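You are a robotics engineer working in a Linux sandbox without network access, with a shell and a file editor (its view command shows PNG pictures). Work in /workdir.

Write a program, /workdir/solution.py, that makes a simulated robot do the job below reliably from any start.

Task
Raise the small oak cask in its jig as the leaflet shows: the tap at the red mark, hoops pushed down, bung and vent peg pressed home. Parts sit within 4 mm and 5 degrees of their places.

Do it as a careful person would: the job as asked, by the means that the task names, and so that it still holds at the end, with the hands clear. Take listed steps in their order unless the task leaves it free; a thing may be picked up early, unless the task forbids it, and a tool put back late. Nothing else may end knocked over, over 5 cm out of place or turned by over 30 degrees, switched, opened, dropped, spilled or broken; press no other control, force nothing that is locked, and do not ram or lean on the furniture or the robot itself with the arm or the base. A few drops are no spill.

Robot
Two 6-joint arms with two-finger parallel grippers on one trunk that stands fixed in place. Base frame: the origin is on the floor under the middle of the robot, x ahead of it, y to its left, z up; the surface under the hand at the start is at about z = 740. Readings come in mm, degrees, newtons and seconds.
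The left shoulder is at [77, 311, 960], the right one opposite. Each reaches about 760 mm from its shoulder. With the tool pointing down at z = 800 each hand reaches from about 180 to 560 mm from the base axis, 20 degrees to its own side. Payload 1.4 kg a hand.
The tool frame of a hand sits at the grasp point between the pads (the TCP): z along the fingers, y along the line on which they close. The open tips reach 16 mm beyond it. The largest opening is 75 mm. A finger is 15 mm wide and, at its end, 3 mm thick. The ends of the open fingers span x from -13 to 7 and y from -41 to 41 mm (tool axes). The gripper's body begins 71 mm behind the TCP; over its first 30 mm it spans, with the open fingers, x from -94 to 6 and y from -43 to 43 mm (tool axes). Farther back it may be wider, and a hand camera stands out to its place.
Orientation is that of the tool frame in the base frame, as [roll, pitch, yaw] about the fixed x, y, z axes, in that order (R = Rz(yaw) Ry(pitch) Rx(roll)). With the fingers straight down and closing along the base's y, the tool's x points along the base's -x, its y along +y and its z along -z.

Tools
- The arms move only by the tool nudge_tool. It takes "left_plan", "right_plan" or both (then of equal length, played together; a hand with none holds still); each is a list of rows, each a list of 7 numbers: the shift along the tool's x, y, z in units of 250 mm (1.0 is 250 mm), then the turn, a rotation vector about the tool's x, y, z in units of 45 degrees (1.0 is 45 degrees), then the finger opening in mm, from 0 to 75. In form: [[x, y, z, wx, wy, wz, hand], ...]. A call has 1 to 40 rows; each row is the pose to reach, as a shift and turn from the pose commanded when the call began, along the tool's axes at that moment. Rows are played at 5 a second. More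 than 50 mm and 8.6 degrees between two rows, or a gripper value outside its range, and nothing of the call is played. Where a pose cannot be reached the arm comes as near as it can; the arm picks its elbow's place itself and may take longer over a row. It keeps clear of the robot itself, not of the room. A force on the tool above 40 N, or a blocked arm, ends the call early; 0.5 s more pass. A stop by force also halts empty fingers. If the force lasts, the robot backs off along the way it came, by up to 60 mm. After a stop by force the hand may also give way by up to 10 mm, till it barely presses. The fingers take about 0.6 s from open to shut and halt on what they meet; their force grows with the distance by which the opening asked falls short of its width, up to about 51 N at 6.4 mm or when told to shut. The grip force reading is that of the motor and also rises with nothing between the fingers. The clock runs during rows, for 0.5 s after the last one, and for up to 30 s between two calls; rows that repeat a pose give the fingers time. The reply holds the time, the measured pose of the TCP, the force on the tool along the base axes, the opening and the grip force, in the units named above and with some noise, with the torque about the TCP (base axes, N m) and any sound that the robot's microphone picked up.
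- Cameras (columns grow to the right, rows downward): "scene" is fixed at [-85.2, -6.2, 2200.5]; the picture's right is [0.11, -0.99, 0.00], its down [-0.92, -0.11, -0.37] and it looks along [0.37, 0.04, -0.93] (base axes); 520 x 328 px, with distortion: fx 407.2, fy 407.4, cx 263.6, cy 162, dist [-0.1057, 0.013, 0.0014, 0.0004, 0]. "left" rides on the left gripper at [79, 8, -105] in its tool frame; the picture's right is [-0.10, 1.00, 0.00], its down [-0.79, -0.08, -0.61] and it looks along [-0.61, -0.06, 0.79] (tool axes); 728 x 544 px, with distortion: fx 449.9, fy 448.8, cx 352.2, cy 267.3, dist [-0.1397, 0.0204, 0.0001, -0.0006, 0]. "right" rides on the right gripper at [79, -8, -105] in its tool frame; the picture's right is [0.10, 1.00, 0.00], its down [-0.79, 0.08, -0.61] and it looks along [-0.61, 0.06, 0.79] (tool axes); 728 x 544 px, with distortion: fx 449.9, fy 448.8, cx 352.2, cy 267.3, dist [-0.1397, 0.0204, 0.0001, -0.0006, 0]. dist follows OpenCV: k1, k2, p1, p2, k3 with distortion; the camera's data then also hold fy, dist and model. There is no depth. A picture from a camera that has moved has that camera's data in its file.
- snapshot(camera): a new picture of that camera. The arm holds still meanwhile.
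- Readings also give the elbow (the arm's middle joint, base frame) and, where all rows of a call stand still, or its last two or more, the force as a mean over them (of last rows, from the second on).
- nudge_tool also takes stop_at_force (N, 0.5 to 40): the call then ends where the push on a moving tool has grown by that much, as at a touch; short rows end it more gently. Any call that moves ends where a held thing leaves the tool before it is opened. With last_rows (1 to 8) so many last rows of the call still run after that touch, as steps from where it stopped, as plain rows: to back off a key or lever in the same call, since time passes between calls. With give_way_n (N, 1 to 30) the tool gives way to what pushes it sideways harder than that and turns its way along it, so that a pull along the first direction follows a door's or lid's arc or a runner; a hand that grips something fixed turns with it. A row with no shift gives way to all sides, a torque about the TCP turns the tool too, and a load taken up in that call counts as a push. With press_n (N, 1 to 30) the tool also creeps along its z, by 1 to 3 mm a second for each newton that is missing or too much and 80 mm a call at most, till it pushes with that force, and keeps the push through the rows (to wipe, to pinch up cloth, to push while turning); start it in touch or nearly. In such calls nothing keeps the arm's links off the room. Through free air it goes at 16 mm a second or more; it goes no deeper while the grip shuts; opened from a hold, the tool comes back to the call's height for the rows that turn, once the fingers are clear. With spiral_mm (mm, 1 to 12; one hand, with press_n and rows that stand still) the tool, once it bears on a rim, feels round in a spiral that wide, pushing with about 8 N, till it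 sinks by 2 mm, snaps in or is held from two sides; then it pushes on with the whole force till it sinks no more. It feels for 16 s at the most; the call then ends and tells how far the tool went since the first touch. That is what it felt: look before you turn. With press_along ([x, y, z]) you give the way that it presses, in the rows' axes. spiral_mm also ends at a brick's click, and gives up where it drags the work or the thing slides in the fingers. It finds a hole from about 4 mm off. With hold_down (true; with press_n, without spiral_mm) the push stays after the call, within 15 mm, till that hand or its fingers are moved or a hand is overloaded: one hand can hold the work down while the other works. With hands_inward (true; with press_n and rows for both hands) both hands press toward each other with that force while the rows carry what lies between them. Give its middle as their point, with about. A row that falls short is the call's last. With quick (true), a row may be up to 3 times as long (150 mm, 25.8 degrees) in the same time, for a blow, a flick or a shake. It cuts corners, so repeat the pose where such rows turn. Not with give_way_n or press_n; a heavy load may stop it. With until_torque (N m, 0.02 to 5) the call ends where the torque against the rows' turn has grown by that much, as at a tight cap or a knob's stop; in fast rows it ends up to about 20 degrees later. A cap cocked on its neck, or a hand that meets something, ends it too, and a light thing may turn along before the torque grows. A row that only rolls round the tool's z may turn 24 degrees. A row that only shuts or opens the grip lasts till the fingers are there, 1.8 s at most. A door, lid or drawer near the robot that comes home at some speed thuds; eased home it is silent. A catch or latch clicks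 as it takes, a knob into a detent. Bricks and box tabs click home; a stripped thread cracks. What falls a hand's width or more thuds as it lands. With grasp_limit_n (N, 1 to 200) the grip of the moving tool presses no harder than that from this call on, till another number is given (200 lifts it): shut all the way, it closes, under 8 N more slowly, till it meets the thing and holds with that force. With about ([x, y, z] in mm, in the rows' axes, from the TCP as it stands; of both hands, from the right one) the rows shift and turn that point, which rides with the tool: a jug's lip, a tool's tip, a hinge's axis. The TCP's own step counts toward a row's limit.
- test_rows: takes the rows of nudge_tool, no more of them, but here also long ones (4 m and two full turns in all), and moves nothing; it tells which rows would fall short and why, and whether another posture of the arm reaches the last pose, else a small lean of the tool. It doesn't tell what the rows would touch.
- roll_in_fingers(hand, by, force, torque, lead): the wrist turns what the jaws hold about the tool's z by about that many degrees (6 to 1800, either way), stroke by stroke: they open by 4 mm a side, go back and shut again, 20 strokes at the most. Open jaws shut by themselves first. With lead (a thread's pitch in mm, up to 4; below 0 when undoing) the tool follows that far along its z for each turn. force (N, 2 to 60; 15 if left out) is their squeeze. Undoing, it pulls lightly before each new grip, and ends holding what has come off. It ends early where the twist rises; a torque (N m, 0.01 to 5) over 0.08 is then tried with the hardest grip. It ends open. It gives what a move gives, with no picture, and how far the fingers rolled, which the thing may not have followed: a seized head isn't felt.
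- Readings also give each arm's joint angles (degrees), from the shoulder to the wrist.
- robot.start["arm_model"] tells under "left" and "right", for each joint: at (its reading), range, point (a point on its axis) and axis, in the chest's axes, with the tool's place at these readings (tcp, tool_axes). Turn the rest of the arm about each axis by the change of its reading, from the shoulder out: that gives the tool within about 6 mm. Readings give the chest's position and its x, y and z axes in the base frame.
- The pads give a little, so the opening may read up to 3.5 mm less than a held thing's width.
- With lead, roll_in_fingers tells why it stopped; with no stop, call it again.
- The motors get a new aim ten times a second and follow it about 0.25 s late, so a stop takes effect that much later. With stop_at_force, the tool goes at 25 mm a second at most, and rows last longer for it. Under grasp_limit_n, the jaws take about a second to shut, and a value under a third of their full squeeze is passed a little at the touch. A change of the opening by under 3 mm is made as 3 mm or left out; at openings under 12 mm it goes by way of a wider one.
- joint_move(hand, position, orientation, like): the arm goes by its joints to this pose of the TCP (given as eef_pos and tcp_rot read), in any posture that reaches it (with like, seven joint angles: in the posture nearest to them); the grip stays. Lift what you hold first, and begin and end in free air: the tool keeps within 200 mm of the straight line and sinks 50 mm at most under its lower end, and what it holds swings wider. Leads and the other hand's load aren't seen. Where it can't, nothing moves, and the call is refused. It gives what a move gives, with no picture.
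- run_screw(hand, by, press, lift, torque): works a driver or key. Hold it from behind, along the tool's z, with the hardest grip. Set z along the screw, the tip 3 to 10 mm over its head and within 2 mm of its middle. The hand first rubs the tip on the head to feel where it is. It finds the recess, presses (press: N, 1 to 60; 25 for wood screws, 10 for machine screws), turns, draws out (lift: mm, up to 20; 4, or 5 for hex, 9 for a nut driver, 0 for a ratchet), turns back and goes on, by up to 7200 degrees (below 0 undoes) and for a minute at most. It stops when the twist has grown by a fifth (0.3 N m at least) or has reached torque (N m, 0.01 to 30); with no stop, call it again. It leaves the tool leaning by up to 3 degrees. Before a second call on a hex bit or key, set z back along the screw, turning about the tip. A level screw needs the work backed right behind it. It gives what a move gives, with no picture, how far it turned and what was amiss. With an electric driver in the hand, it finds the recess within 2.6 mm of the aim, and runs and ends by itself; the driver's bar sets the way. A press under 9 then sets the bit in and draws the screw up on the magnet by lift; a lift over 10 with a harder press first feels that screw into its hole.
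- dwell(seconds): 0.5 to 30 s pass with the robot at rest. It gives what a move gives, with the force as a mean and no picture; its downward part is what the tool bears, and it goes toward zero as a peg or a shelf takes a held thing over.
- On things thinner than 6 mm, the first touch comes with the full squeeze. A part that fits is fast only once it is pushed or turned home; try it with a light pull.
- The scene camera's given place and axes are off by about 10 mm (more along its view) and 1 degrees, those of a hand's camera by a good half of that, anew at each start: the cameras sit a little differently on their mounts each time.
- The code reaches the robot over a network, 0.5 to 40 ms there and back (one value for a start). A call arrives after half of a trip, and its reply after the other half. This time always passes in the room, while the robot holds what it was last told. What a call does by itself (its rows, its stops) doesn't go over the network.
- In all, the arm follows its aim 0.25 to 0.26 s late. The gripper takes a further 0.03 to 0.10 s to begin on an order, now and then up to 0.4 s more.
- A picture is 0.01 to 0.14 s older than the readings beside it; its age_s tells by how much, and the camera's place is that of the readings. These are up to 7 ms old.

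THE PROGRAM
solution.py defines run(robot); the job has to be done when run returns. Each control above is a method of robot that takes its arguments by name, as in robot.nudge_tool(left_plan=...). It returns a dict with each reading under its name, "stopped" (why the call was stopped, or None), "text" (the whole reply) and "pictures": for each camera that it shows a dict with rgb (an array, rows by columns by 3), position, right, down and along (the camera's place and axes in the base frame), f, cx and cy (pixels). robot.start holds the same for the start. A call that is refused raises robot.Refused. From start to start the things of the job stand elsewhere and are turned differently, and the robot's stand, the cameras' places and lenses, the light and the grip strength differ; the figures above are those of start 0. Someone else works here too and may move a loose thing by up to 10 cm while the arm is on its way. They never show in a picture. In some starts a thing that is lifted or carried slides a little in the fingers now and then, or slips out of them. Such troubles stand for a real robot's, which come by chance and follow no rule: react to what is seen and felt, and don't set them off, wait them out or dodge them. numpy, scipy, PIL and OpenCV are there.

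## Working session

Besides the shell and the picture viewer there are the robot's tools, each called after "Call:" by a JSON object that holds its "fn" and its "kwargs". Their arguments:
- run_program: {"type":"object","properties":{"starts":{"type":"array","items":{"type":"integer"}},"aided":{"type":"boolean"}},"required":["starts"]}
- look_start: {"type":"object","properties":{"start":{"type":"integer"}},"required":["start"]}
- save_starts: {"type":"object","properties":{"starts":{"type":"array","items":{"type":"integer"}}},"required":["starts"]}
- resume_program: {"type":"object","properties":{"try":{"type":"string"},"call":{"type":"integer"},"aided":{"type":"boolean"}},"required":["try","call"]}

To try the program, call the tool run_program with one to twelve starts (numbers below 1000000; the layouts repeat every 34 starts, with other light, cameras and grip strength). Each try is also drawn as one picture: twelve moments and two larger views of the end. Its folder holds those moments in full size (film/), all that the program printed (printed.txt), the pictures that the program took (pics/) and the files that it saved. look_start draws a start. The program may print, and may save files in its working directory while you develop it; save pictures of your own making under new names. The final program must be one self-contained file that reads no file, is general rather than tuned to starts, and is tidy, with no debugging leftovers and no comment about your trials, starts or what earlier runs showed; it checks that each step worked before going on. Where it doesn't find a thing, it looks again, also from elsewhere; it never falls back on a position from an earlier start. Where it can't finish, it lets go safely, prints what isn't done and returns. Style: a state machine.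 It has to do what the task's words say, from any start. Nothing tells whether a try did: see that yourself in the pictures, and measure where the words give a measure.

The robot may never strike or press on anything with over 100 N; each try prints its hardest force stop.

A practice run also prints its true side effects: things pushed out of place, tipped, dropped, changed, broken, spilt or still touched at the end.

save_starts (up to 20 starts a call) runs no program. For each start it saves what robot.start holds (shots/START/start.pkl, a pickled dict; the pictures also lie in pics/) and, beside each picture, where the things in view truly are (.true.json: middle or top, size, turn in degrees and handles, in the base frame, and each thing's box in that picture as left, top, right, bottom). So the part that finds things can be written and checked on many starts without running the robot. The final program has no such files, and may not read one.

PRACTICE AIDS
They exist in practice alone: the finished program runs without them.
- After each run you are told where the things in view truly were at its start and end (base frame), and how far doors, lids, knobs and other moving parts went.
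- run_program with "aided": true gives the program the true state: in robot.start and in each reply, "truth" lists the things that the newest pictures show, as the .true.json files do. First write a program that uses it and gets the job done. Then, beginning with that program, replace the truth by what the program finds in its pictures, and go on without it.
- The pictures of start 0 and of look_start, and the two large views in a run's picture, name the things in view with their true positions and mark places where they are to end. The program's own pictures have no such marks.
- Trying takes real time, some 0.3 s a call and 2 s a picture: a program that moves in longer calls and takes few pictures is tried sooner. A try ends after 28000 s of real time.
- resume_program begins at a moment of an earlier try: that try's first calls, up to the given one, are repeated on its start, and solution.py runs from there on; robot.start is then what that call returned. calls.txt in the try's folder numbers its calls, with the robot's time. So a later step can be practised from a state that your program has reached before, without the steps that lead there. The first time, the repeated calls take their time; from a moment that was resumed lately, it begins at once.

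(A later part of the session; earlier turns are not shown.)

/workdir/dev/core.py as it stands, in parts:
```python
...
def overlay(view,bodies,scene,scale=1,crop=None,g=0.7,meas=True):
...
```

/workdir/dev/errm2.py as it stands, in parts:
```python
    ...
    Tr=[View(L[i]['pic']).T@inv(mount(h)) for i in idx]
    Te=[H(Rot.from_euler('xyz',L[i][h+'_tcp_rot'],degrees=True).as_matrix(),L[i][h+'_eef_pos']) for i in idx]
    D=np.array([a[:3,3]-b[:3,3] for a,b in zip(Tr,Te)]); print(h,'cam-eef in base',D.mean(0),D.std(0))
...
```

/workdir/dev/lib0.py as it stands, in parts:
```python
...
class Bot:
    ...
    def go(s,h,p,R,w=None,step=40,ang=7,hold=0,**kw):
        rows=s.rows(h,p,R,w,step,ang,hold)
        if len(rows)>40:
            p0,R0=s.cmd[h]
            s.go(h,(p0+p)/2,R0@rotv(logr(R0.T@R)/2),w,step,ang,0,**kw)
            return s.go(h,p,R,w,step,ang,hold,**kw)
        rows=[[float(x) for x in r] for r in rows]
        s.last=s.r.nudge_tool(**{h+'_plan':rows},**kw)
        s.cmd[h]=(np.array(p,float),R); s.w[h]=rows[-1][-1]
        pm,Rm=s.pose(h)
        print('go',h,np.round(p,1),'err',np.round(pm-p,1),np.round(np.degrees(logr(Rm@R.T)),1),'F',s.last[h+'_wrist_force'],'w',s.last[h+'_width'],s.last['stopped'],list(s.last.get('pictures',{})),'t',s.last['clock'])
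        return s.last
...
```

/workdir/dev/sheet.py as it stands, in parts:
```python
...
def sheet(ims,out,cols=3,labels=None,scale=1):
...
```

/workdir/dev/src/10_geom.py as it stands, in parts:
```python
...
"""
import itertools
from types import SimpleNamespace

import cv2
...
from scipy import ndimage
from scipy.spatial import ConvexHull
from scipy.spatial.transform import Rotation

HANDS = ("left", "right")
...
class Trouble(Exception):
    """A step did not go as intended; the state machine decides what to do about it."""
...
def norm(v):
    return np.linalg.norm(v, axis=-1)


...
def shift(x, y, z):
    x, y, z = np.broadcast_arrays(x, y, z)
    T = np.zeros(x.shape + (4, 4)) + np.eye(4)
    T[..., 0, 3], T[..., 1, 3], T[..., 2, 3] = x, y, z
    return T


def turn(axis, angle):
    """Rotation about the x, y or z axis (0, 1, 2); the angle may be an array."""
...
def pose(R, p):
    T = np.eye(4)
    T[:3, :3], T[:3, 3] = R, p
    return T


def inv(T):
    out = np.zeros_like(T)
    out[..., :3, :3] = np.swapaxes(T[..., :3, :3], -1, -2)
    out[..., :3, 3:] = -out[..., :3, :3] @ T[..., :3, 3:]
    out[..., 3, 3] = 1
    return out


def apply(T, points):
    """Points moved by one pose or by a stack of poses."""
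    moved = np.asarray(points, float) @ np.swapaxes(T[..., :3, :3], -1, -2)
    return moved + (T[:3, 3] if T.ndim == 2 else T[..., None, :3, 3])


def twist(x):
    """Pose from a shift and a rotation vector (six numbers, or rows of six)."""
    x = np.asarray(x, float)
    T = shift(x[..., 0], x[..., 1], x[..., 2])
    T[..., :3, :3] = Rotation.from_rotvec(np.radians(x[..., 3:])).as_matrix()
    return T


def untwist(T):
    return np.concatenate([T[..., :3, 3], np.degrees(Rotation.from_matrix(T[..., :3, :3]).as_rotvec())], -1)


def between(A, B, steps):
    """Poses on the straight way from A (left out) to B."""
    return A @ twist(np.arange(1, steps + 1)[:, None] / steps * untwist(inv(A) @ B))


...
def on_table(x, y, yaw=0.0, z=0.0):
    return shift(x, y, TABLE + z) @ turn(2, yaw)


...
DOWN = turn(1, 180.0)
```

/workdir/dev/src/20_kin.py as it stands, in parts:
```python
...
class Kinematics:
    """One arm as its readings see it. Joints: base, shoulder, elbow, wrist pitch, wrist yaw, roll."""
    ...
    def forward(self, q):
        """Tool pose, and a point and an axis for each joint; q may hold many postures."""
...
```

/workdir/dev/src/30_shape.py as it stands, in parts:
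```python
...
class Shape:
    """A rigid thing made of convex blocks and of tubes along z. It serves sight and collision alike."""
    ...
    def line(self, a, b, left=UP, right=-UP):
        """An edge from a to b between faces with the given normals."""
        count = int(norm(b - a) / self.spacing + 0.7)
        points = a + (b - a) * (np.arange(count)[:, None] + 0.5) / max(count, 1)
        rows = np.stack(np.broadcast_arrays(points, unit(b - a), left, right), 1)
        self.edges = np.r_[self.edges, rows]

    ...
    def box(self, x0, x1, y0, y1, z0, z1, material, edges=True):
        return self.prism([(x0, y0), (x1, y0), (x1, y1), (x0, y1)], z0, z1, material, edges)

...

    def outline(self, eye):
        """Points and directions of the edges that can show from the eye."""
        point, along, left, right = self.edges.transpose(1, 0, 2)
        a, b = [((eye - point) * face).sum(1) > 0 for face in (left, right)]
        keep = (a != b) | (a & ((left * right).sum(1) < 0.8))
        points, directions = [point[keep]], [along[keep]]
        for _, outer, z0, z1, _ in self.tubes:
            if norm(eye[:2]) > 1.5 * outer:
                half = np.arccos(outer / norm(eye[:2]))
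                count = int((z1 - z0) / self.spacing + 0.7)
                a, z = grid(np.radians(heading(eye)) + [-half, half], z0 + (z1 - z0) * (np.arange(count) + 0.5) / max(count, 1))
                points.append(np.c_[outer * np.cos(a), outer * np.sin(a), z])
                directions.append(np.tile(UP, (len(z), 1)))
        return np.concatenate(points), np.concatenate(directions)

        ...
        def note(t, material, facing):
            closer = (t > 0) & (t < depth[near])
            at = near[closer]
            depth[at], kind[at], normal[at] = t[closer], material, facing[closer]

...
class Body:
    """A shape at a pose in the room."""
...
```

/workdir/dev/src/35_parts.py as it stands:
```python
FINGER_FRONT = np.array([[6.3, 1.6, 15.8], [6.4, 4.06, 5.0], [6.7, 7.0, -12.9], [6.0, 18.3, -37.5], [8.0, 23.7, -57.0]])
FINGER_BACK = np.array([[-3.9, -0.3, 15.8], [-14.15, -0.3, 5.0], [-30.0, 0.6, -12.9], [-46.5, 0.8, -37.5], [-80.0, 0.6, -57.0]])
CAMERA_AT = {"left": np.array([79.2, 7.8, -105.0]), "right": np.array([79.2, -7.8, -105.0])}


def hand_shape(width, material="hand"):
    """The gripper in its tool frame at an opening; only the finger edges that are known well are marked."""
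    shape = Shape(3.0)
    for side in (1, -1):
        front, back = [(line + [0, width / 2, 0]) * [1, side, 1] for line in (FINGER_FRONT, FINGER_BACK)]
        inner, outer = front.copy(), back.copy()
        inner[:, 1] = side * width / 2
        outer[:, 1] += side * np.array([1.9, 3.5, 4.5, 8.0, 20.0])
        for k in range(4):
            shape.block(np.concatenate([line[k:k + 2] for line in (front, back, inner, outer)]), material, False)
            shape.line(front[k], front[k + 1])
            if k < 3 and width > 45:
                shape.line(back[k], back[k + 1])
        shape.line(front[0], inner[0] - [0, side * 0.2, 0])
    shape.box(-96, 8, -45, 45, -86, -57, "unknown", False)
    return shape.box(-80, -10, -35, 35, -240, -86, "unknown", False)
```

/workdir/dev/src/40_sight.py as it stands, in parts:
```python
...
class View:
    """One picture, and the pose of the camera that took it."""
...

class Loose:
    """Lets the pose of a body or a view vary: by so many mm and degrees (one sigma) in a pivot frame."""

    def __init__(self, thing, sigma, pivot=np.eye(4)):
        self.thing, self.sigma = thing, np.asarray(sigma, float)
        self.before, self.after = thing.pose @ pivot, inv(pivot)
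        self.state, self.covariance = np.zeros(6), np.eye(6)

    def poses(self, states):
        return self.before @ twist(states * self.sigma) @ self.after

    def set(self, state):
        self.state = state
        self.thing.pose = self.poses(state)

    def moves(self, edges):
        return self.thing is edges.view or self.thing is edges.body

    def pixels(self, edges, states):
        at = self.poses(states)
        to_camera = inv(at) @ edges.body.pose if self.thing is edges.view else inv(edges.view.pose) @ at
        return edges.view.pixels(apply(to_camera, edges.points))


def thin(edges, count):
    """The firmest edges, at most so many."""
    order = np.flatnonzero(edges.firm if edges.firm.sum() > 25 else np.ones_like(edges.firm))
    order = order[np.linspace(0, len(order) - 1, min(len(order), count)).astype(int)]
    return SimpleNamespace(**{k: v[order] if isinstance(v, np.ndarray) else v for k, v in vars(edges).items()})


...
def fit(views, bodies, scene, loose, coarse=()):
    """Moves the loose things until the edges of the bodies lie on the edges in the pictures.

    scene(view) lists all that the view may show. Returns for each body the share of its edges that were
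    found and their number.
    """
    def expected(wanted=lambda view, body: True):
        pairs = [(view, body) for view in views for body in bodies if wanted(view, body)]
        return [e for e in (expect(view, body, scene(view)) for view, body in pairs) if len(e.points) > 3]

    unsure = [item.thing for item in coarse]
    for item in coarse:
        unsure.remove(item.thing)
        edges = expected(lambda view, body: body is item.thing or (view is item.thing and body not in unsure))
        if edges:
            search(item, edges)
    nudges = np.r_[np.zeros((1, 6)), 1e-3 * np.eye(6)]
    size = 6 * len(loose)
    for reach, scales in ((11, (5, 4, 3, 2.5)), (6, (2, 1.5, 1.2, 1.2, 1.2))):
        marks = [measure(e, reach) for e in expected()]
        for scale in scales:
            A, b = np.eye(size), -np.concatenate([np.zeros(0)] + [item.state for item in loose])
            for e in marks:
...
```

View /workdir/pics/a.png

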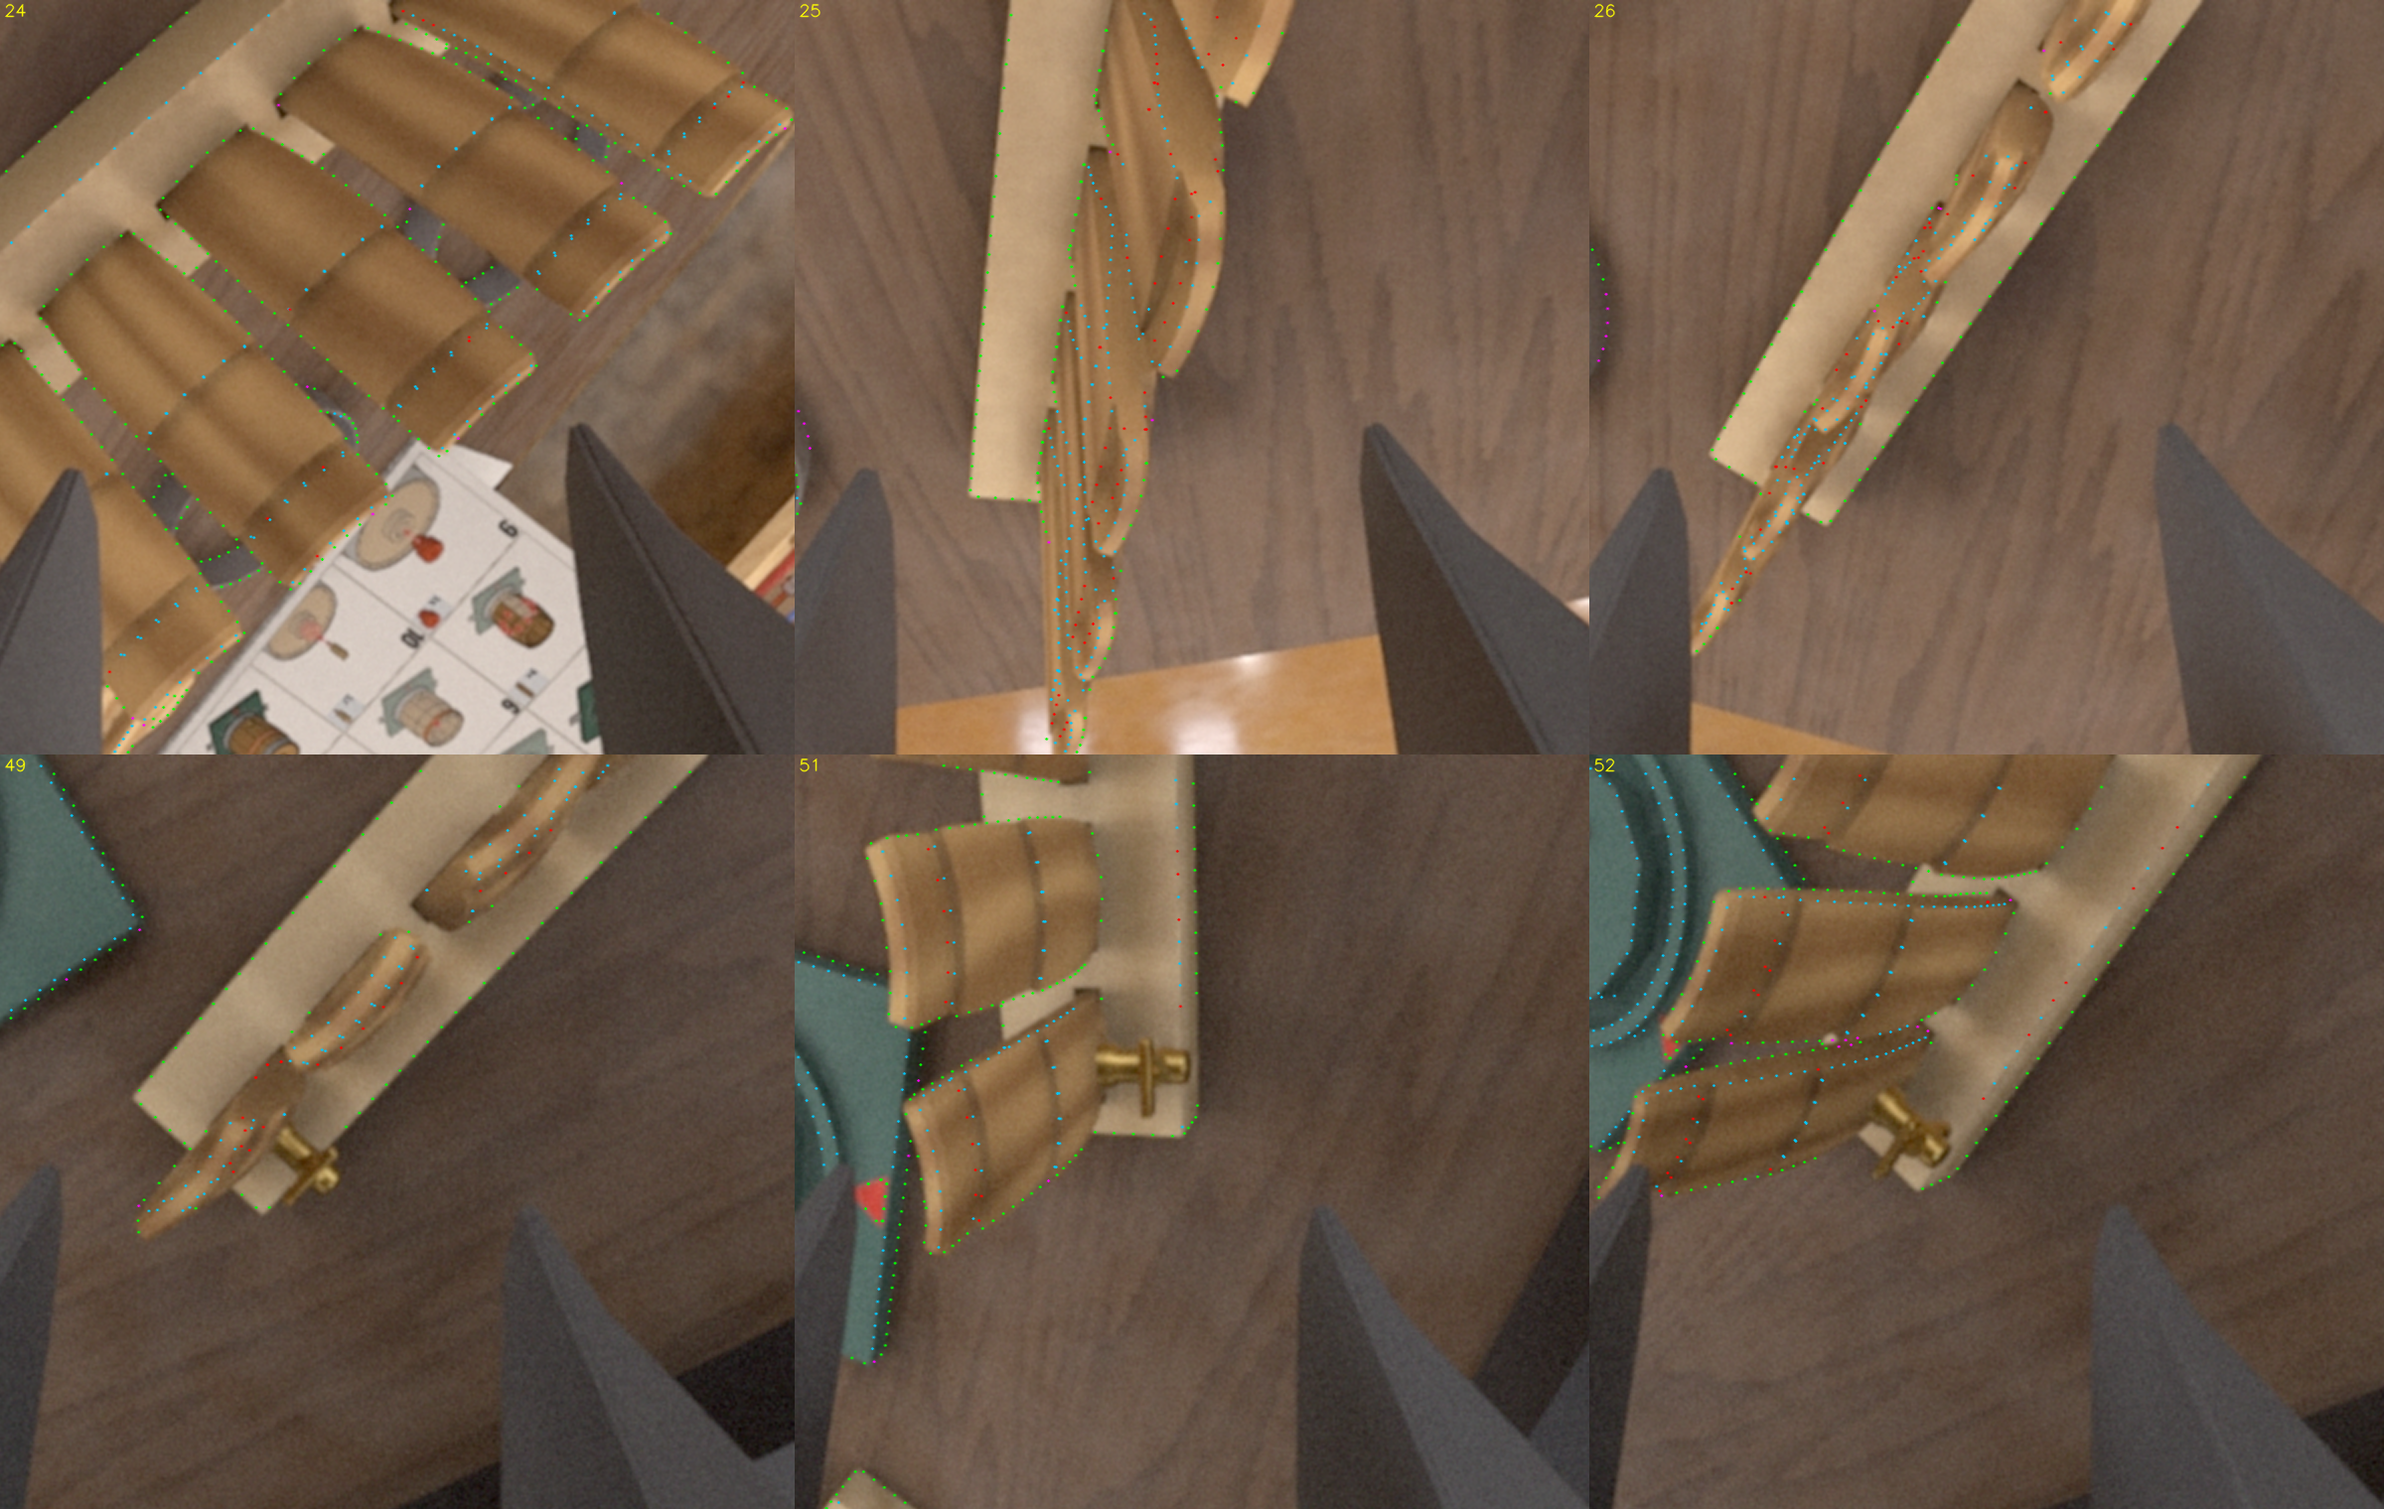

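```bash
cd /workdir; cat > /tmp/v.py <<'E'
import pickle,numpy as np
np.set_printoptions(precision=2,suppress=True,linewidth=200)
c=pickle.load(open('runs/007_start0/ctl.pkl','rb'))
r=[x for x in c if x[0]=='left'][37:]
q0=r[14][2]
for x in r[:31]: print(x[1][:4],np.degrees(x[2]-q0),'cmd-q',np.degrees(x[2]-x[3]),np.array(x[6]))
E
python /tmp/v.py; grep -n "short\|reach" runs/00[45]_start0/calls.txt | head -5; head -c 900 runs/007_start0/calls.txt
```

```text
rand [ 0.52  2.04  1.36 -0.81 -0.31 -0.79] cmd-q [ 0.12  0.69  0.18 -0.44 -0.32 -0.37] [-0.6  0.3  0.3]
rand [-2.34 -1.78 -1.3  -1.12 -1.12  0.46] cmd-q [-0.41 -1.02 -0.48 -0.39 -0.52  0.31] [ 0.3 -0.5  0.7]
rand [2.83 1.65 1.75 1.56 0.58 2.51] cmd-q [0.38 0.89 0.06 0.87 0.55 0.45] [-1.3  0.6 -0.4]
rand [ 1.14  0.   -2.54 -0.07 -1.72 -2.2 ] cmd-q [-0.27 -0.81 -0.46 -0.64 -0.59 -0.6 ] [ 0.6 -0.2 -0.5]
rand [ 0.04  1.71 -1.23  1.61  0.15 -2.11] cmd-q [-0.33  0.75  0.44  0.47  0.32 -0.08] [ 0.2 -0.4  0.2]
rand [ 2.79 -0.59 -1.23  2.08 -2.25  1.4 ] cmd-q [-0.04 -0.73 -0.25  0.55 -0.72  0.35] [ 1.1 -1.4  0. ]
rand [-1.87 -0.65 -1.61  2.05 -0.66  2.85] cmd-q [-0.32 -0.76 -0.59  0.41  0.32  0.27] [-0.1 -0.4 -1.3]
rand [ 0.75  1.16  0.13 -1.15 -0.63  2.65] cmd-q [ 0.22  0.86  0.56 -0.7   0.19 -0.  ] [0.5 0.6 1. ]
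rand [-1.79  2.93  1.55 -0.84  0.85 -0.71] cmd-q [-0.19  0.96  0.16 -0.25  0.56 -0.3 ] [-1.1  0.3  0.4]
rand [-0.71  0.02 -2.9  -0.04  2.83 -1.29] cmd-q [ 0.27 -1.37  0.05 -0.04  0.66 -0.14] [ 0.3 -0.2 -1.3]
rand [ 1.49 -0.34 -1.74  2.43 -2.9  -1.18] cmd-q [ 0.18 -1.22  0.96  0.56 -0.49 -0.02] [ 1.7 -0.8  0.1]
rand [ 2.99 -1.43  2.09  0.63  1.84  0.78] cmd-q [ 0.25 -0.94  0.43 -0.59  0.7   0.45] [ 2.  -0.7  0.1]
rand [-0.82  1.56 -2.84 -0.32 -0.77 -0.14] cmd-q [-0.25  0.63 -0.44 -0.68 -0.43 -0.26] [ 0.1  0.  -1.3]
rand [-2.23 -1.66  0.37 -0.67  1.75  0.63] cmd-q [-0.25 -1.42  1.06 -0.69  0.56  0.19] [ 2.1 -0.6  0.9]
ramp [0. 0. 0. 0. 0. 0.] cmd-q [ 0.2   0.19  0.39 -0.1  -0.32 -0.18] [0.9 0.  1.1]
ramp [0.25 0.25 0.25 0.25 0.25 0.25] cmd-q [0.16 0.52 0.08 0.16 0.02 0.14] [-0.1  0.   0.7]
ramp [0.5 0.5 0.5 0.5 0.5 0.5] cmd-q [0.22 0.66 0.13 0.15 0.22 0.26] [-0.9  0.   0.3]
ramp [0.75 0.75 0.75 0.75 0.75 0.75] cmd-q [0.08 0.74 0.15 0.15 0.36 0.39] [-0.5  0.2  0.3]
ramp [1. 1. 1. 1. 1. 1.] cmd-q [0.08 0.66 0.39 0.17 0.37 0.2 ] [-1.2  0.7  0.2]
ramp [1.25 1.25 1.25 1.25 1.25 1.25] cmd-q [0.07 0.73 0.54 0.34 0.38 0.09] [0.9 0.4 1.2]
ramp [1.5 1.5 1.5 1.5 1.5 1.5] cmd-q [0.08 0.77 0.31 0.2  0.15 0.1 ] [-0.2  0.8 -0.1]
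ramp [1.75 1.75 1.75 1.75 1.75 1.75] cmd-q [0.26 0.9  0.17 0.55 0.44 0.4 ] [-0.1 -0.2  0.9]
ramp [2. 2. 2. 2. 2. 2.] cmd-q [0.18 0.87 0.06 0.64 0.32 0.28] [0.6 0.3 0.4]
ramp [1.75 1.75 1.75 1.75 1.75 1.75] cmd-q [ 0.02  0.61 -0.24  0.39  0.15  0.03] [-1.5  0.2 -0.9]
ramp [1.5 1.5 1.5 1.5 1.5 1.5] cmd-q [-0.09  0.33 -0.45  0.13 -0.08 -0.19] [-0.8  0.6 -0.7]
ramp [1.25 1.25 1.25 1.25 1.25 1.25] cmd-q [-0.22  0.01 -0.24 -0.17 -0.21 -0.36] [-1.8  0.   0.1]
ramp [1. 1. 1. 1. 1. 1.] cmd-q [-0.31 -0.2  -0.16 -0.29 -0.41 -0.25] [ 1.  -0.3  0.6]
ramp [0.75 0.75 0.75 0.75 0.75 0.75] cmd-q [-0.14 -0.4  -0.47 -0.4  -0.13 -0.15] [-0.7  0.5 -1.3]
ramp [0.5 0.5 0.5 0.5 0.5 0.5] cmd-q [-0.23 -0.73 -0.03 -0.67 -0.42 -0.34] [-1.1  0.3  0.4]
ramp [0.25 0.25 0.25 0.25 0.25 0.25] cmd-q [-0.31 -0.78 -0.32 -0.29 -0.45 -0.27] [ 0.6  0.6 -0.3]
ramp [0. 0. 0. 0. 0. 0.] cmd-q [-0.21 -0.99 -0.03 -0.32 -0.39 -0.34] [ 1.  -0.4 -0.4]
1 1.4 s nudge_tool
2 2.5 s nudge_tool
3 4.0 s dwell
4 5.2 s nudge_tool
5 6.7 s dwell
6 7.8 s nudge_tool
7 9.4 s dwell
8 10.5 s nudge_tool
9 12.0 s dwell
10 13.2 s nudge_tool
11 14.7 s dwell
12 15.8 s nudge_tool
13 17.4 s dwell
14 18.5 s nudge_tool
15 20.1 s dwell
16 21.2 s nudge_tool
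17 22.7 s dwell
18 23.9 s nudge_tool
19 25.4 s dwell
20 26.5 s nudge_tool
21 28.1 s dwell
22 29.2 s nudge_tool
23 30.8 s dwell
24 31.9 s nudge_tool
25 33.4 s dwell
26 34.5 s nudge_tool
27 36.1 s dwell
28 37.2 s nudge_tool
29 38.8 s dwell
30 39.7 s nudge_tool
31 41.2 s dwell
32 42.2 s nudge_tool
33 43.7 s dwell
34 44.6 s nudge_tool
35 46.2 s dwell
36 47.1 s nudge_tool
37 48.6 s dwell
38 49.6 s nudge_tool
39 51.1 s dwell
40 52.1 s nudge_tool
41 53.6 s dwell
42 54.5 s nudge_tool
43 56.1 s dwell
44 57.0 s nudge_tool
45 58.5 s dwell
46 59.5 s nudge_tool
47 61.0 s dwell
48 62.0 s nudge_tool
49 63.5 s dwell
50 64.4
```

```bash
cd /workdir/dev; python - <<'E'
s=open('src/40_sight.py').read()
old=s[s.index("class Loose:"):s.index("def thin(")]
new='''class Loose:
    """Lets the pose of a body or a view vary: by so many mm and degrees (one sigma) in a pivot frame."""

    def __init__(self, thing, sigma, pivot=np.eye(4), riders=()):
        self.thing, self.sigma = thing, np.asarray(sigma, float)
        self.frame = thing.pose @ pivot
        self.seats = {item: inv(self.frame) @ item.pose for item in (thing, *riders)}
        self.state, self.covariance = np.zeros(6), np.eye(6)

    def poses(self, item, states):
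        return self.frame @ twist(states * self.sigma) @ self.seats[item]

    def set(self, state):
        self.state = state
        for item in self.seats:
            item.pose = self.poses(item, state)

    def moves(self, edges):
        return edges.view in self.seats or edges.body in self.seats

    def pixels(self, edges, states):
        camera, body = [self.poses(item, states) if item in self.seats else item.pose for item in (edges.view, edges.body)]
        return edges.view.pixels(apply(inv(camera) @ body, edges.points))


'''
s=s.replace(old,new)
s=s.replace('''    unsure = [item.thing for item in coarse]
    for item in coarse:
        unsure.remove(item.thing)
        edges = expected(lambda view, body: body is item.thing or (view is item.thing and body not in unsure))
''','''    for k, item in enumerate(coarse):
        unsure = [thing for later in coarse[k + 1:] for thing in later.seats]
        edges = expected(lambda view, body: (body in item.seats) != (view in item.seats) and body not in unsure)
''')
open('src/40_sight.py','w').write(s)
E
cat >> src/20_kin.py <<'E'


def nominal_mount(hand):
    """The hand camera's place in the tool frame as it is meant to be."""
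    side = 1 if hand == "left" else -1
    axes = np.c_[[-0.0975 * side, 0.9952, 0], [-0.7873, -0.0771 * side, -0.6122], [-0.6093, -0.0597 * side, 0.7907]]
    return pose(Rotation.from_matrix(axes).as_matrix(), [79.2, 7.8 * side, -105.0])


class Calibration:
    """Where the tool and its camera truly are for given readings.

    The unknowns are joint offsets, the camera's mount, the arm's base and the sag of four joints
    under the weight of the hand. They are found from sightings of the fingers and of the jig.
    """

    MEAN = np.r_[np.zeros(18), 0.0, 0.0, 0.45, 0.3]
    SIGMA = np.r_[1, 1.5, 1.5, 1.5, 1.5, 2, 3.3, 3.3, 6.5, 0.33, 0.33, 0.33, 6, 6, 6, 1.2, 1.2, 1.2, 0.25, 0.25, 0.4, 0.4]

    def __init__(self, kinematics, hand):
        self.kinematics, self.nominal = kinematics, nominal_mount(hand)
        self.values, self.sightings, self.mounts = self.MEAN.copy(), [], []
        self.covariance = np.diag(self.SIGMA ** 2)

    def mount(self, values=None):
        return self.nominal @ twist((self.values if values is None else values)[..., 6:12])

    def _base(self, values):
        return shift(*self.kinematics.base) @ twist(values[..., 12:18]) @ shift(*-self.kinematics.base)

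    def _bend(self, q, values):
        T, points, axes = self.kinematics.forward(q)
        mass = T[..., :3, :3] @ [-40.0, 0.0, -120.0] + T[..., :3, 3]
        torque = -0.011 * np.cross(axes, mass[..., None, :] - points)[..., 2]
        zero = 0 * values[..., :1]
        return values[..., :6] + torque * np.concatenate([zero, values[..., 18:], zero], -1)

    def tool(self, q, values=None):
        values = self.values if values is None else values
        return self._base(values) @ self.kinematics.tool(q + self._bend(q, values))

    def solve(self, T):
        """Readings at which the tool is at T, and how many degrees they keep from the nearest limit."""
        true, room = self.kinematics.solve(inv(self._base(self.values)) @ T)
        q = true - self._bend(true - self._bend(true, self.values), self.values)
        return q, np.minimum(self.kinematics.room(q), np.minimum(room + 4, q[..., 2] - 12))

    def doubt(self, q):
        """One sigma of the camera's pose at q, in the camera's frame."""
        trials = self.values + np.linalg.cholesky(self.covariance).T
        return np.sqrt((untwist(inv(self.tool(q) @ self.mount()) @ self.tool(q, trials) @ self.mount(trials)) ** 2).sum(0))

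    def update(self, jig, jig_sigma):
        """Refits the unknowns, with the jig free to move on the table by jig_sigma; returns the jig's pose."""
        sigma = np.r_[self.SIGMA, jig_sigma]
        state = np.r_[(self.values - self.MEAN) / self.SIGMA, 0, 0, 0]
        for _ in range(6):
            trials = (state + np.r_[np.zeros((1, 25)), 1e-4 * np.eye(25)]) * sigma
            values = trials[:, :22] + self.MEAN
            jigs = jig @ shift(trials[:, 22], trials[:, 23], 0) @ turn(2, trials[:, 24])
            errors = [(untwist(inv(seen) @ self.mount(values)), weight) for seen, weight in self.mounts]
            errors += [(untwist(inv(jigs @ seen) @ self.tool(q, values) @ self.mount(values)), weight)
                       for q, seen, weight in self.sightings]
            errors = [error @ weight for error, weight in errors]
            errors = np.hstack([error / (1 + (error[0] ** 2).sum() / 20) ** 0.5 for error in errors])
            J = (errors[1:] - errors[0]).T * 1e4
            covariance = np.linalg.inv(J.T @ J + np.eye(25))
            state = state - covariance @ (J.T @ errors[0] + state)
        self.values = self.MEAN + state[:22] * self.SIGMA
        self.covariance = covariance[:22, :22] * np.outer(self.SIGMA, self.SIGMA)
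        self.misfit = np.sqrt((errors[0].reshape(-1, 6) ** 2).mean(1))
        x, y, yaw = state[22:] * jig_sigma
        return jig @ shift(x, y, 0) @ turn(2, yaw)


def weight_of(covariance, floor):
    return np.linalg.cholesky(np.linalg.inv(covariance + np.diag(np.square(floor))))
E
cat > src/50_arm.py <<'E'


# ---------------------------------------------------------------- motion

class LostGrip(Trouble):
    """The held thing has left the fingers."""


def hand_spheres(width):
    """Rows of x, y, z and radius that cover the gripper and its camera in the tool frame."""
    rows = []
    for z, count in ((15, 3), (10, 4), (4, 5), (-3, 5), (-10, 6), (-19, 6), (-31, 5), (-45, 5), (-58, 6)):
        thick, back = [np.interp(-z, -line[:, 2], line[:, k]) for line, k in ((FINGER_FRONT, 1), (FINGER_BACK, 0))]
        radius = max(thick, 2.6) / 2
        rows += [(x, side * (width / 2 + radius), z, radius)
                 for x in np.linspace(7 - radius, back + radius, count) for side in (1, -1)]
    rows += [(x, y, -75, 13) for x in np.linspace(-83, -5, 5) for y in (-32, -11, 11, 32)]
    rows += [(-76, 0, -95, 22), (-44, 0, -108, 34), (-44, 0, -140, 34), (-85, 0, -166, 38), (82, 0, -109, 23)]
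    return np.array(rows + [(x, 0, -113, 11) for x in (0, 18, 36, 54)], float)


def fence(x0, x1, y0, y1, z0, z1):
    return Body("fence", Shape().box(x0, x1, y0, y1, z0, z1, "unknown", False), np.eye(4))


class Arm:
    """One arm: its state, its paths through the room, and their execution against the joints' friction."""

    LEVER = np.array([8.0, 8.0, 6.0, 4.5, 3.5, 2.0])

    def __init__(self, cell, hand):
        self.cell, self.hand = cell, hand
        self.kinematics = Kinematics(cell.robot.start, hand)
        self.calibration = Calibration(self.kinematics, hand)
        self.local = np.eye(4)
        self.held, self.grip = None, None
        self.read(cell.robot.start)
        self.command, self.opening = self.q.copy(), 75.0
        self.rise = np.array([0.22, 0.7, 0.4, 0.5, 0.42, 0.28])
        self.fall = -self.rise
        self.in_step = True

    # state

    def read(self, reply):
        R = Rotation.from_euler("xyz", reply[self.hand + "_tcp_rot"], degrees=True).as_matrix()
        self.q = self.kinematics.solve(pose(R, reply[self.hand + "_eef_pos"]))[0]
        self.width = reply[self.hand + "_width"]
        self.force = np.array(reply[self.hand + "_wrist_force"], float)
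        self.carry()

    def carry(self):
        if self.held:
            self.held.pose = self.tool() @ self.grip

    def tool(self, q=None):
        return self.local @ self.calibration.tool(self.q if q is None else q)

    def solve(self, T):
        return self.calibration.solve(inv(self.local) @ T)

    def take(self, body):
        self.held, self.grip = body, None if body is None else inv(self.tool()) @ body.pose

    # clearance

    def spheres(self, q, width=None):
        """Centres and radii of spheres that cover the hand and the arm from the elbow on."""
        rows = hand_spheres(self.width if width is None else width)
        joints = self.kinematics.forward(q)[1]
        share = np.linspace(0, 1, 7)[:, None]
        fore = joints[..., 2:3, :] + share * (joints[..., 3:4, :] - joints[..., 2:3, :])
        upper = joints[..., 1:2, :] + share[4:6] * (joints[..., 2:3, :] - joints[..., 1:2, :])
        points = np.concatenate([apply(self.tool(q), rows[:, :3]), joints[..., 4:5, :], fore, upper], -2)
        return points, np.r_[rows[:, 3], 42, np.full(9, 46.0)]

    def load(self, q):
        points = self.held.shape.skin()
        return apply(self.tool(q) @ self.grip, points), np.full(len(points), 1.0)

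    def gaps(self, q, width=None, skip=(), loaded=True):
        """Least distance of the arm and its load from everything else, for each posture."""
        parts = [self.spheres(q, width)] + ([self.load(q)] if self.held and loaded else [])
        points, radii = np.concatenate([p for p, _ in parts], -2), np.concatenate([r for _, r in parts])
        gap = self.cell.gaps(points, radii, (self.held, *skip))
        other = self.cell.other(self)
        if other in skip:
            return gap
        return np.minimum(gap, apart(self.spheres(q, width), other.spheres(other.q)) - 25)

    # paths

    def steps(self, a, b, size=12.0):
        count = int((np.abs(b - a) * self.LEVER).sum() / 1.5 / size) + 1
        return a + (b - a) * np.arange(1, count + 1)[:, None] / count

    def route(self, goal, margin=18.0):
        """Corner postures of a free way to the goal, from a lazily checked road map."""
        ends = np.array([self.q, goal])
        end_gaps, end_points = self.gaps(ends), self.tool(ends)[:, :3, 3]

        def free(q):
            away = norm(self.tool(q)[:, None, :3, 3] - end_points)
            need = np.minimum(margin, (end_gaps + 0.2 * away - 2).min(1))
            return (self.gaps(q) >= need) & (self.kinematics.room(q) > min(3, self.kinematics.room(ends).min() - 0.1))

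        if free(self.steps(*ends)).all():
            return [goal]
        rng = np.random.default_rng(0)
        for count in (120, 400):
            share = np.clip(rng.uniform(-0.5, 1.5, (count, 1)), 0, 1)
            scale = rng.uniform(0.15, 1.3, (count, 1))
            drawn = ends[0] + share * (ends[1] - ends[0]) + scale * rng.normal([0, -14, -2, -8, 0, 0], [8, 12, 14, 16, 14, 14], (count, 6))
            nodes = np.r_[ends, drawn[free(drawn)]]
            cost = norm((nodes[:, None] - nodes) * self.LEVER) + 40
            checked = set()
            for _ in range(count):
                before = dijkstra(cost, indices=1, return_predecessors=True)[1]
                if before[0] < 0:
                    break
                chain = [0]
                while chain[-1] != 1:
                    chain.append(before[chain[-1]])
                for i, j in zip(chain, chain[1:]):
                    if (i, j) not in checked and not free(self.steps(nodes[i], nodes[j])).all():
                        cost[i, j] = cost[j, i] = 0
                        break
                    checked.add((i, j))
                else:
                    return list(nodes[chain[1:]])
        raise Trouble(f"no free way for the {self.hand} arm")

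    def travel(self, goal, margin=18.0):
        """Goes to a posture round all that is known, slower where it passes close."""
        fine, last = [], self.q
        for corner in self.route(goal, margin):
            part = self.steps(last, corner, 4.0)
            stride = np.clip(ndimage.minimum_filter1d(self.gaps(part), 9) / 4.5, 2, 9)
            mark = np.floor(np.cumsum(1 / stride))
            fine += list(part[:-1][np.diff(mark) > 0]) + [corner]
            last = corner
        self.play(fine)

    def straight(self, T, step=8.0):
        """Postures along the straight way of the tool to T."""
        way = untwist(inv(self.tool()) @ T)
        q, room = self.solve(between(self.tool(), T, int(max(norm(way[:3]), 3 * norm(way[3:])) / step) + 1))
        if room.min() < min(1.5, self.kinematics.room(self.q) - 0.5):
            raise Trouble(f"the {self.hand} arm cannot follow a straight way")
        return q

    def slide(self, T, step=8.0, learn=True):
        self.play(self.straight(T, step), learn=learn)

    # execution

    def send(self, commands, opening=None, **options):
        """Plays commanded postures as rows."""
        if opening is not None:
            self.opening = float(np.clip(opening, 0, 75))
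        limits = self.kinematics.limits + [0.3, -0.3]
        queue, last = [], self.command
        for q in np.clip(commands, limits[:, 0], limits[:, 1]):
            way = untwist(inv(self.kinematics.tool(last)) @ self.kinematics.tool(q))
            count = int(max(norm(way[:3]) / 44, norm(way[3:]) / 7.5)) + 1
            queue += list(last + (q - last) * np.arange(1, count + 1)[:, None] / count)
            last = q
        for first in range(0, len(queue), 40):
            part = np.array(queue[first:first + 40])
            ways = untwist(inv(self.kinematics.tool(self.command)) @ self.kinematics.tool(part)) / np.repeat([250, 45], 3)
            rows = np.c_[ways, np.full(len(part), self.opening)].tolist()
            reply = self.cell.note(self.cell.robot.nudge_tool(**{self.hand + "_plan": rows}, **options))
            self.command = part[-1]
            if reply["stopped"] or "short" in reply["text"] or "out of reach" in reply["text"]:
                self.command, self.in_step = self.q.copy(), False
                raise Trouble(f"the {self.hand} arm was stopped: {reply['stopped'] or reply['text']}")

    def play(self, postures, learn=True):
        """Moves through postures, leading each joint by as much as its friction holds it back."""
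        aim, command, commands = self.q.copy(), self.command.copy(), []
        run = np.zeros(6)
        for q in postures:
            change = np.where(np.abs(q - aim) > 0.04, q - aim, 0)
            run = np.where(change * run < 0, 0, run) + change
            aim = aim + change
            command = np.where(change == 0, command, aim + np.where(change > 0, self.rise, self.fall))
            commands.append(command)
        self.send(commands + [command])
        if learn:
            lag = np.clip(self.command - self.q, -2.2, 2.2)
            gain = np.where(np.abs(run) > 0.5, 0.45, np.where((self.q - aim) * run < 0, 0.45, 0.3))
            self.rise += np.where(run > 0, gain * (lag - self.rise), 0)
            self.fall += np.where(run < 0, gain * (lag - self.fall), 0)

    def settle(self, T, within=0.8, point=(0, 0, 0), tries=6):
        """Corrects the last millimetres, until a point given in the tool frame is where T has it."""
        goal = self.solve(T)[0]
        for _ in range(tries):
            error = apply(self.tool(), point) - apply(T, point)
            if norm(error * [1, 1, 0.7]) < within and norm(untwist(inv(T) @ self.tool())[3:]) < 0.7:
                break
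            _, joints, axes = self.kinematics.forward(self.q)
            J = np.cross(axes, apply(self.tool(), point) - joints).T * np.pi / 180
            best = None
            for chosen in itertools.product((0, 1), repeat=6):
                moving = np.array(chosen, bool)
                A = np.r_[J, 1.2 * np.eye(6)][:, moving]
                change = np.zeros(6)
                change[moving] = np.linalg.lstsq(A, np.r_[-error, 1.2 * (goal - self.q)], rcond=None)[0]
                cost = (norm(J @ change + error) ** 2 + 1.44 * norm(self.q + change - goal) ** 2
                        + (0.012 * norm(J.T) ** 2 * moving).sum())
                if moving.any() and (best is None or cost < best[0]):
                    best = cost, change
            self.play([self.q + best[1]])
        return apply(self.tool(), point) - apply(T, point)

    def set_opening(self, opening, **options):
        self.send([self.command] * 4, opening, **options)


def apart(first, second):
    """Least distance between sets of spheres (many postures of the first) and one other set."""
    (a, ra), (b, rb) = first, second
    keep_a, keep_b = [(r > 12.5) | (np.arange(len(r)) % 6 == 0) for r in (ra, rb)]
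    d = cdist(a[..., keep_a, :].reshape(-1, 3), b[keep_b]) - rb[keep_b]
    return (d.min(1).reshape(a.shape[:-2] + (-1,)) - ra[keep_a]).min(-1)
E
python - <<'E'
s=open('/workdir/dev/src/10_geom.py').read()
s=s.replace("from scipy.spatial import ConvexHull\n","from scipy.sparse.csgraph import dijkstra\nfrom scipy.spatial import ConvexHull\nfrom scipy.spatial.distance import cdist\n").replace("import itertools\n","import itertools\nfrom functools import lru_cache\n")
open('/workdir/dev/src/10_geom.py','w').write(s)
s=open('/workdir/dev/src/30_shape.py').read()
s=s.replace('''    def outline(self, eye):''','''    @lru_cache(None)
    def skin(self):
        """Some seventy points spread over the edges."""
        points = self.edges[:, 0]
        chosen, far = [0], np.full(len(points), np.inf)
        while len(chosen) < min(70, len(points)):
            far = np.minimum(far, norm(points - points[chosen[-1]]))
            chosen.append(far.argmax())
        return points[chosen]

    def outline(self, eye):''')
open('/workdir/dev/src/30_shape.py','w').write(s)
s=open('/workdir/dev/src/35_parts.py').read()
s=s.replace('''CAMERA_AT = {"left": np.array([79.2, 7.8, -105.0]), "right": np.array([79.2, -7.8, -105.0])}
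''','').replace("def hand_shape(width, material=\"hand\"):","@lru_cache(60)\ndef hand_shape(width):").replace("material, False)\n            shape.line","\"hand\", False)\n            shape.line")
open('/workdir/dev/src/35_parts.py','w').write(s)
E
cat > /tmp/v.py <<'E'
import sys; sys.path.insert(0,'/workdir/dev')
from core import *
Q=[];ims=[]
for i in range(34):
    s=pickle.load(open(f'/workdir/shots/{i}/start.pkl','rb'))
    for h in HANDS:
        T=on_table(0,0,0,300)@DOWN
        v=View(s['pictures'][h],T@nominal_mount(h),h); b=Body('hand',hand_shape(s[h+'_width']),T); l=Loose(v,[3.3,3.3,6.5,.33,.33,.33])
        r=fit([v],[b],lambda v:[b],[l],[l]); Q.append((r[b].share,*l.state*l.sigma)); ims.append(overlay(v,[b],[b])[170:440,40:700])
Q=np.array(Q); print(np.sort(Q[:,0]),Q.mean(0),Q.std(0))
sheet([ims[k] for k in np.argsort(Q[:,0])[[0,1,2,3,8,30]]],'/workdir/pics/a.png',2)
E
python /tmp/v.py
```

```text
[0.66 0.67 0.78 0.8  0.82 0.83 0.84 0.85 0.85 0.86 0.86 0.87 0.88 0.88 0.89 0.89 0.9  0.9  0.9  0.91 0.91 0.91 0.91 0.91 0.91 0.91 0.92 0.92 0.92 0.92 0.92 0.92 0.92 0.93 0.93 0.93 0.93 0.93 0.94 0.94 0.94 0.94 0.94
 0.94 0.94 0.94 0.94 0.95 0.95 0.95 0.95 0.95 0.95 0.95 0.95 0.95 0.95 0.95 0.95 0.95 0.96 0.96 0.96 0.96 0.96 0.96 0.96 0.97] [ 0.91  0.65 -0.04 -0.39 -0.1   0.07  0.04] [0.06 3.23 3.37 6.55 0.25 0.19 0.29]
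```

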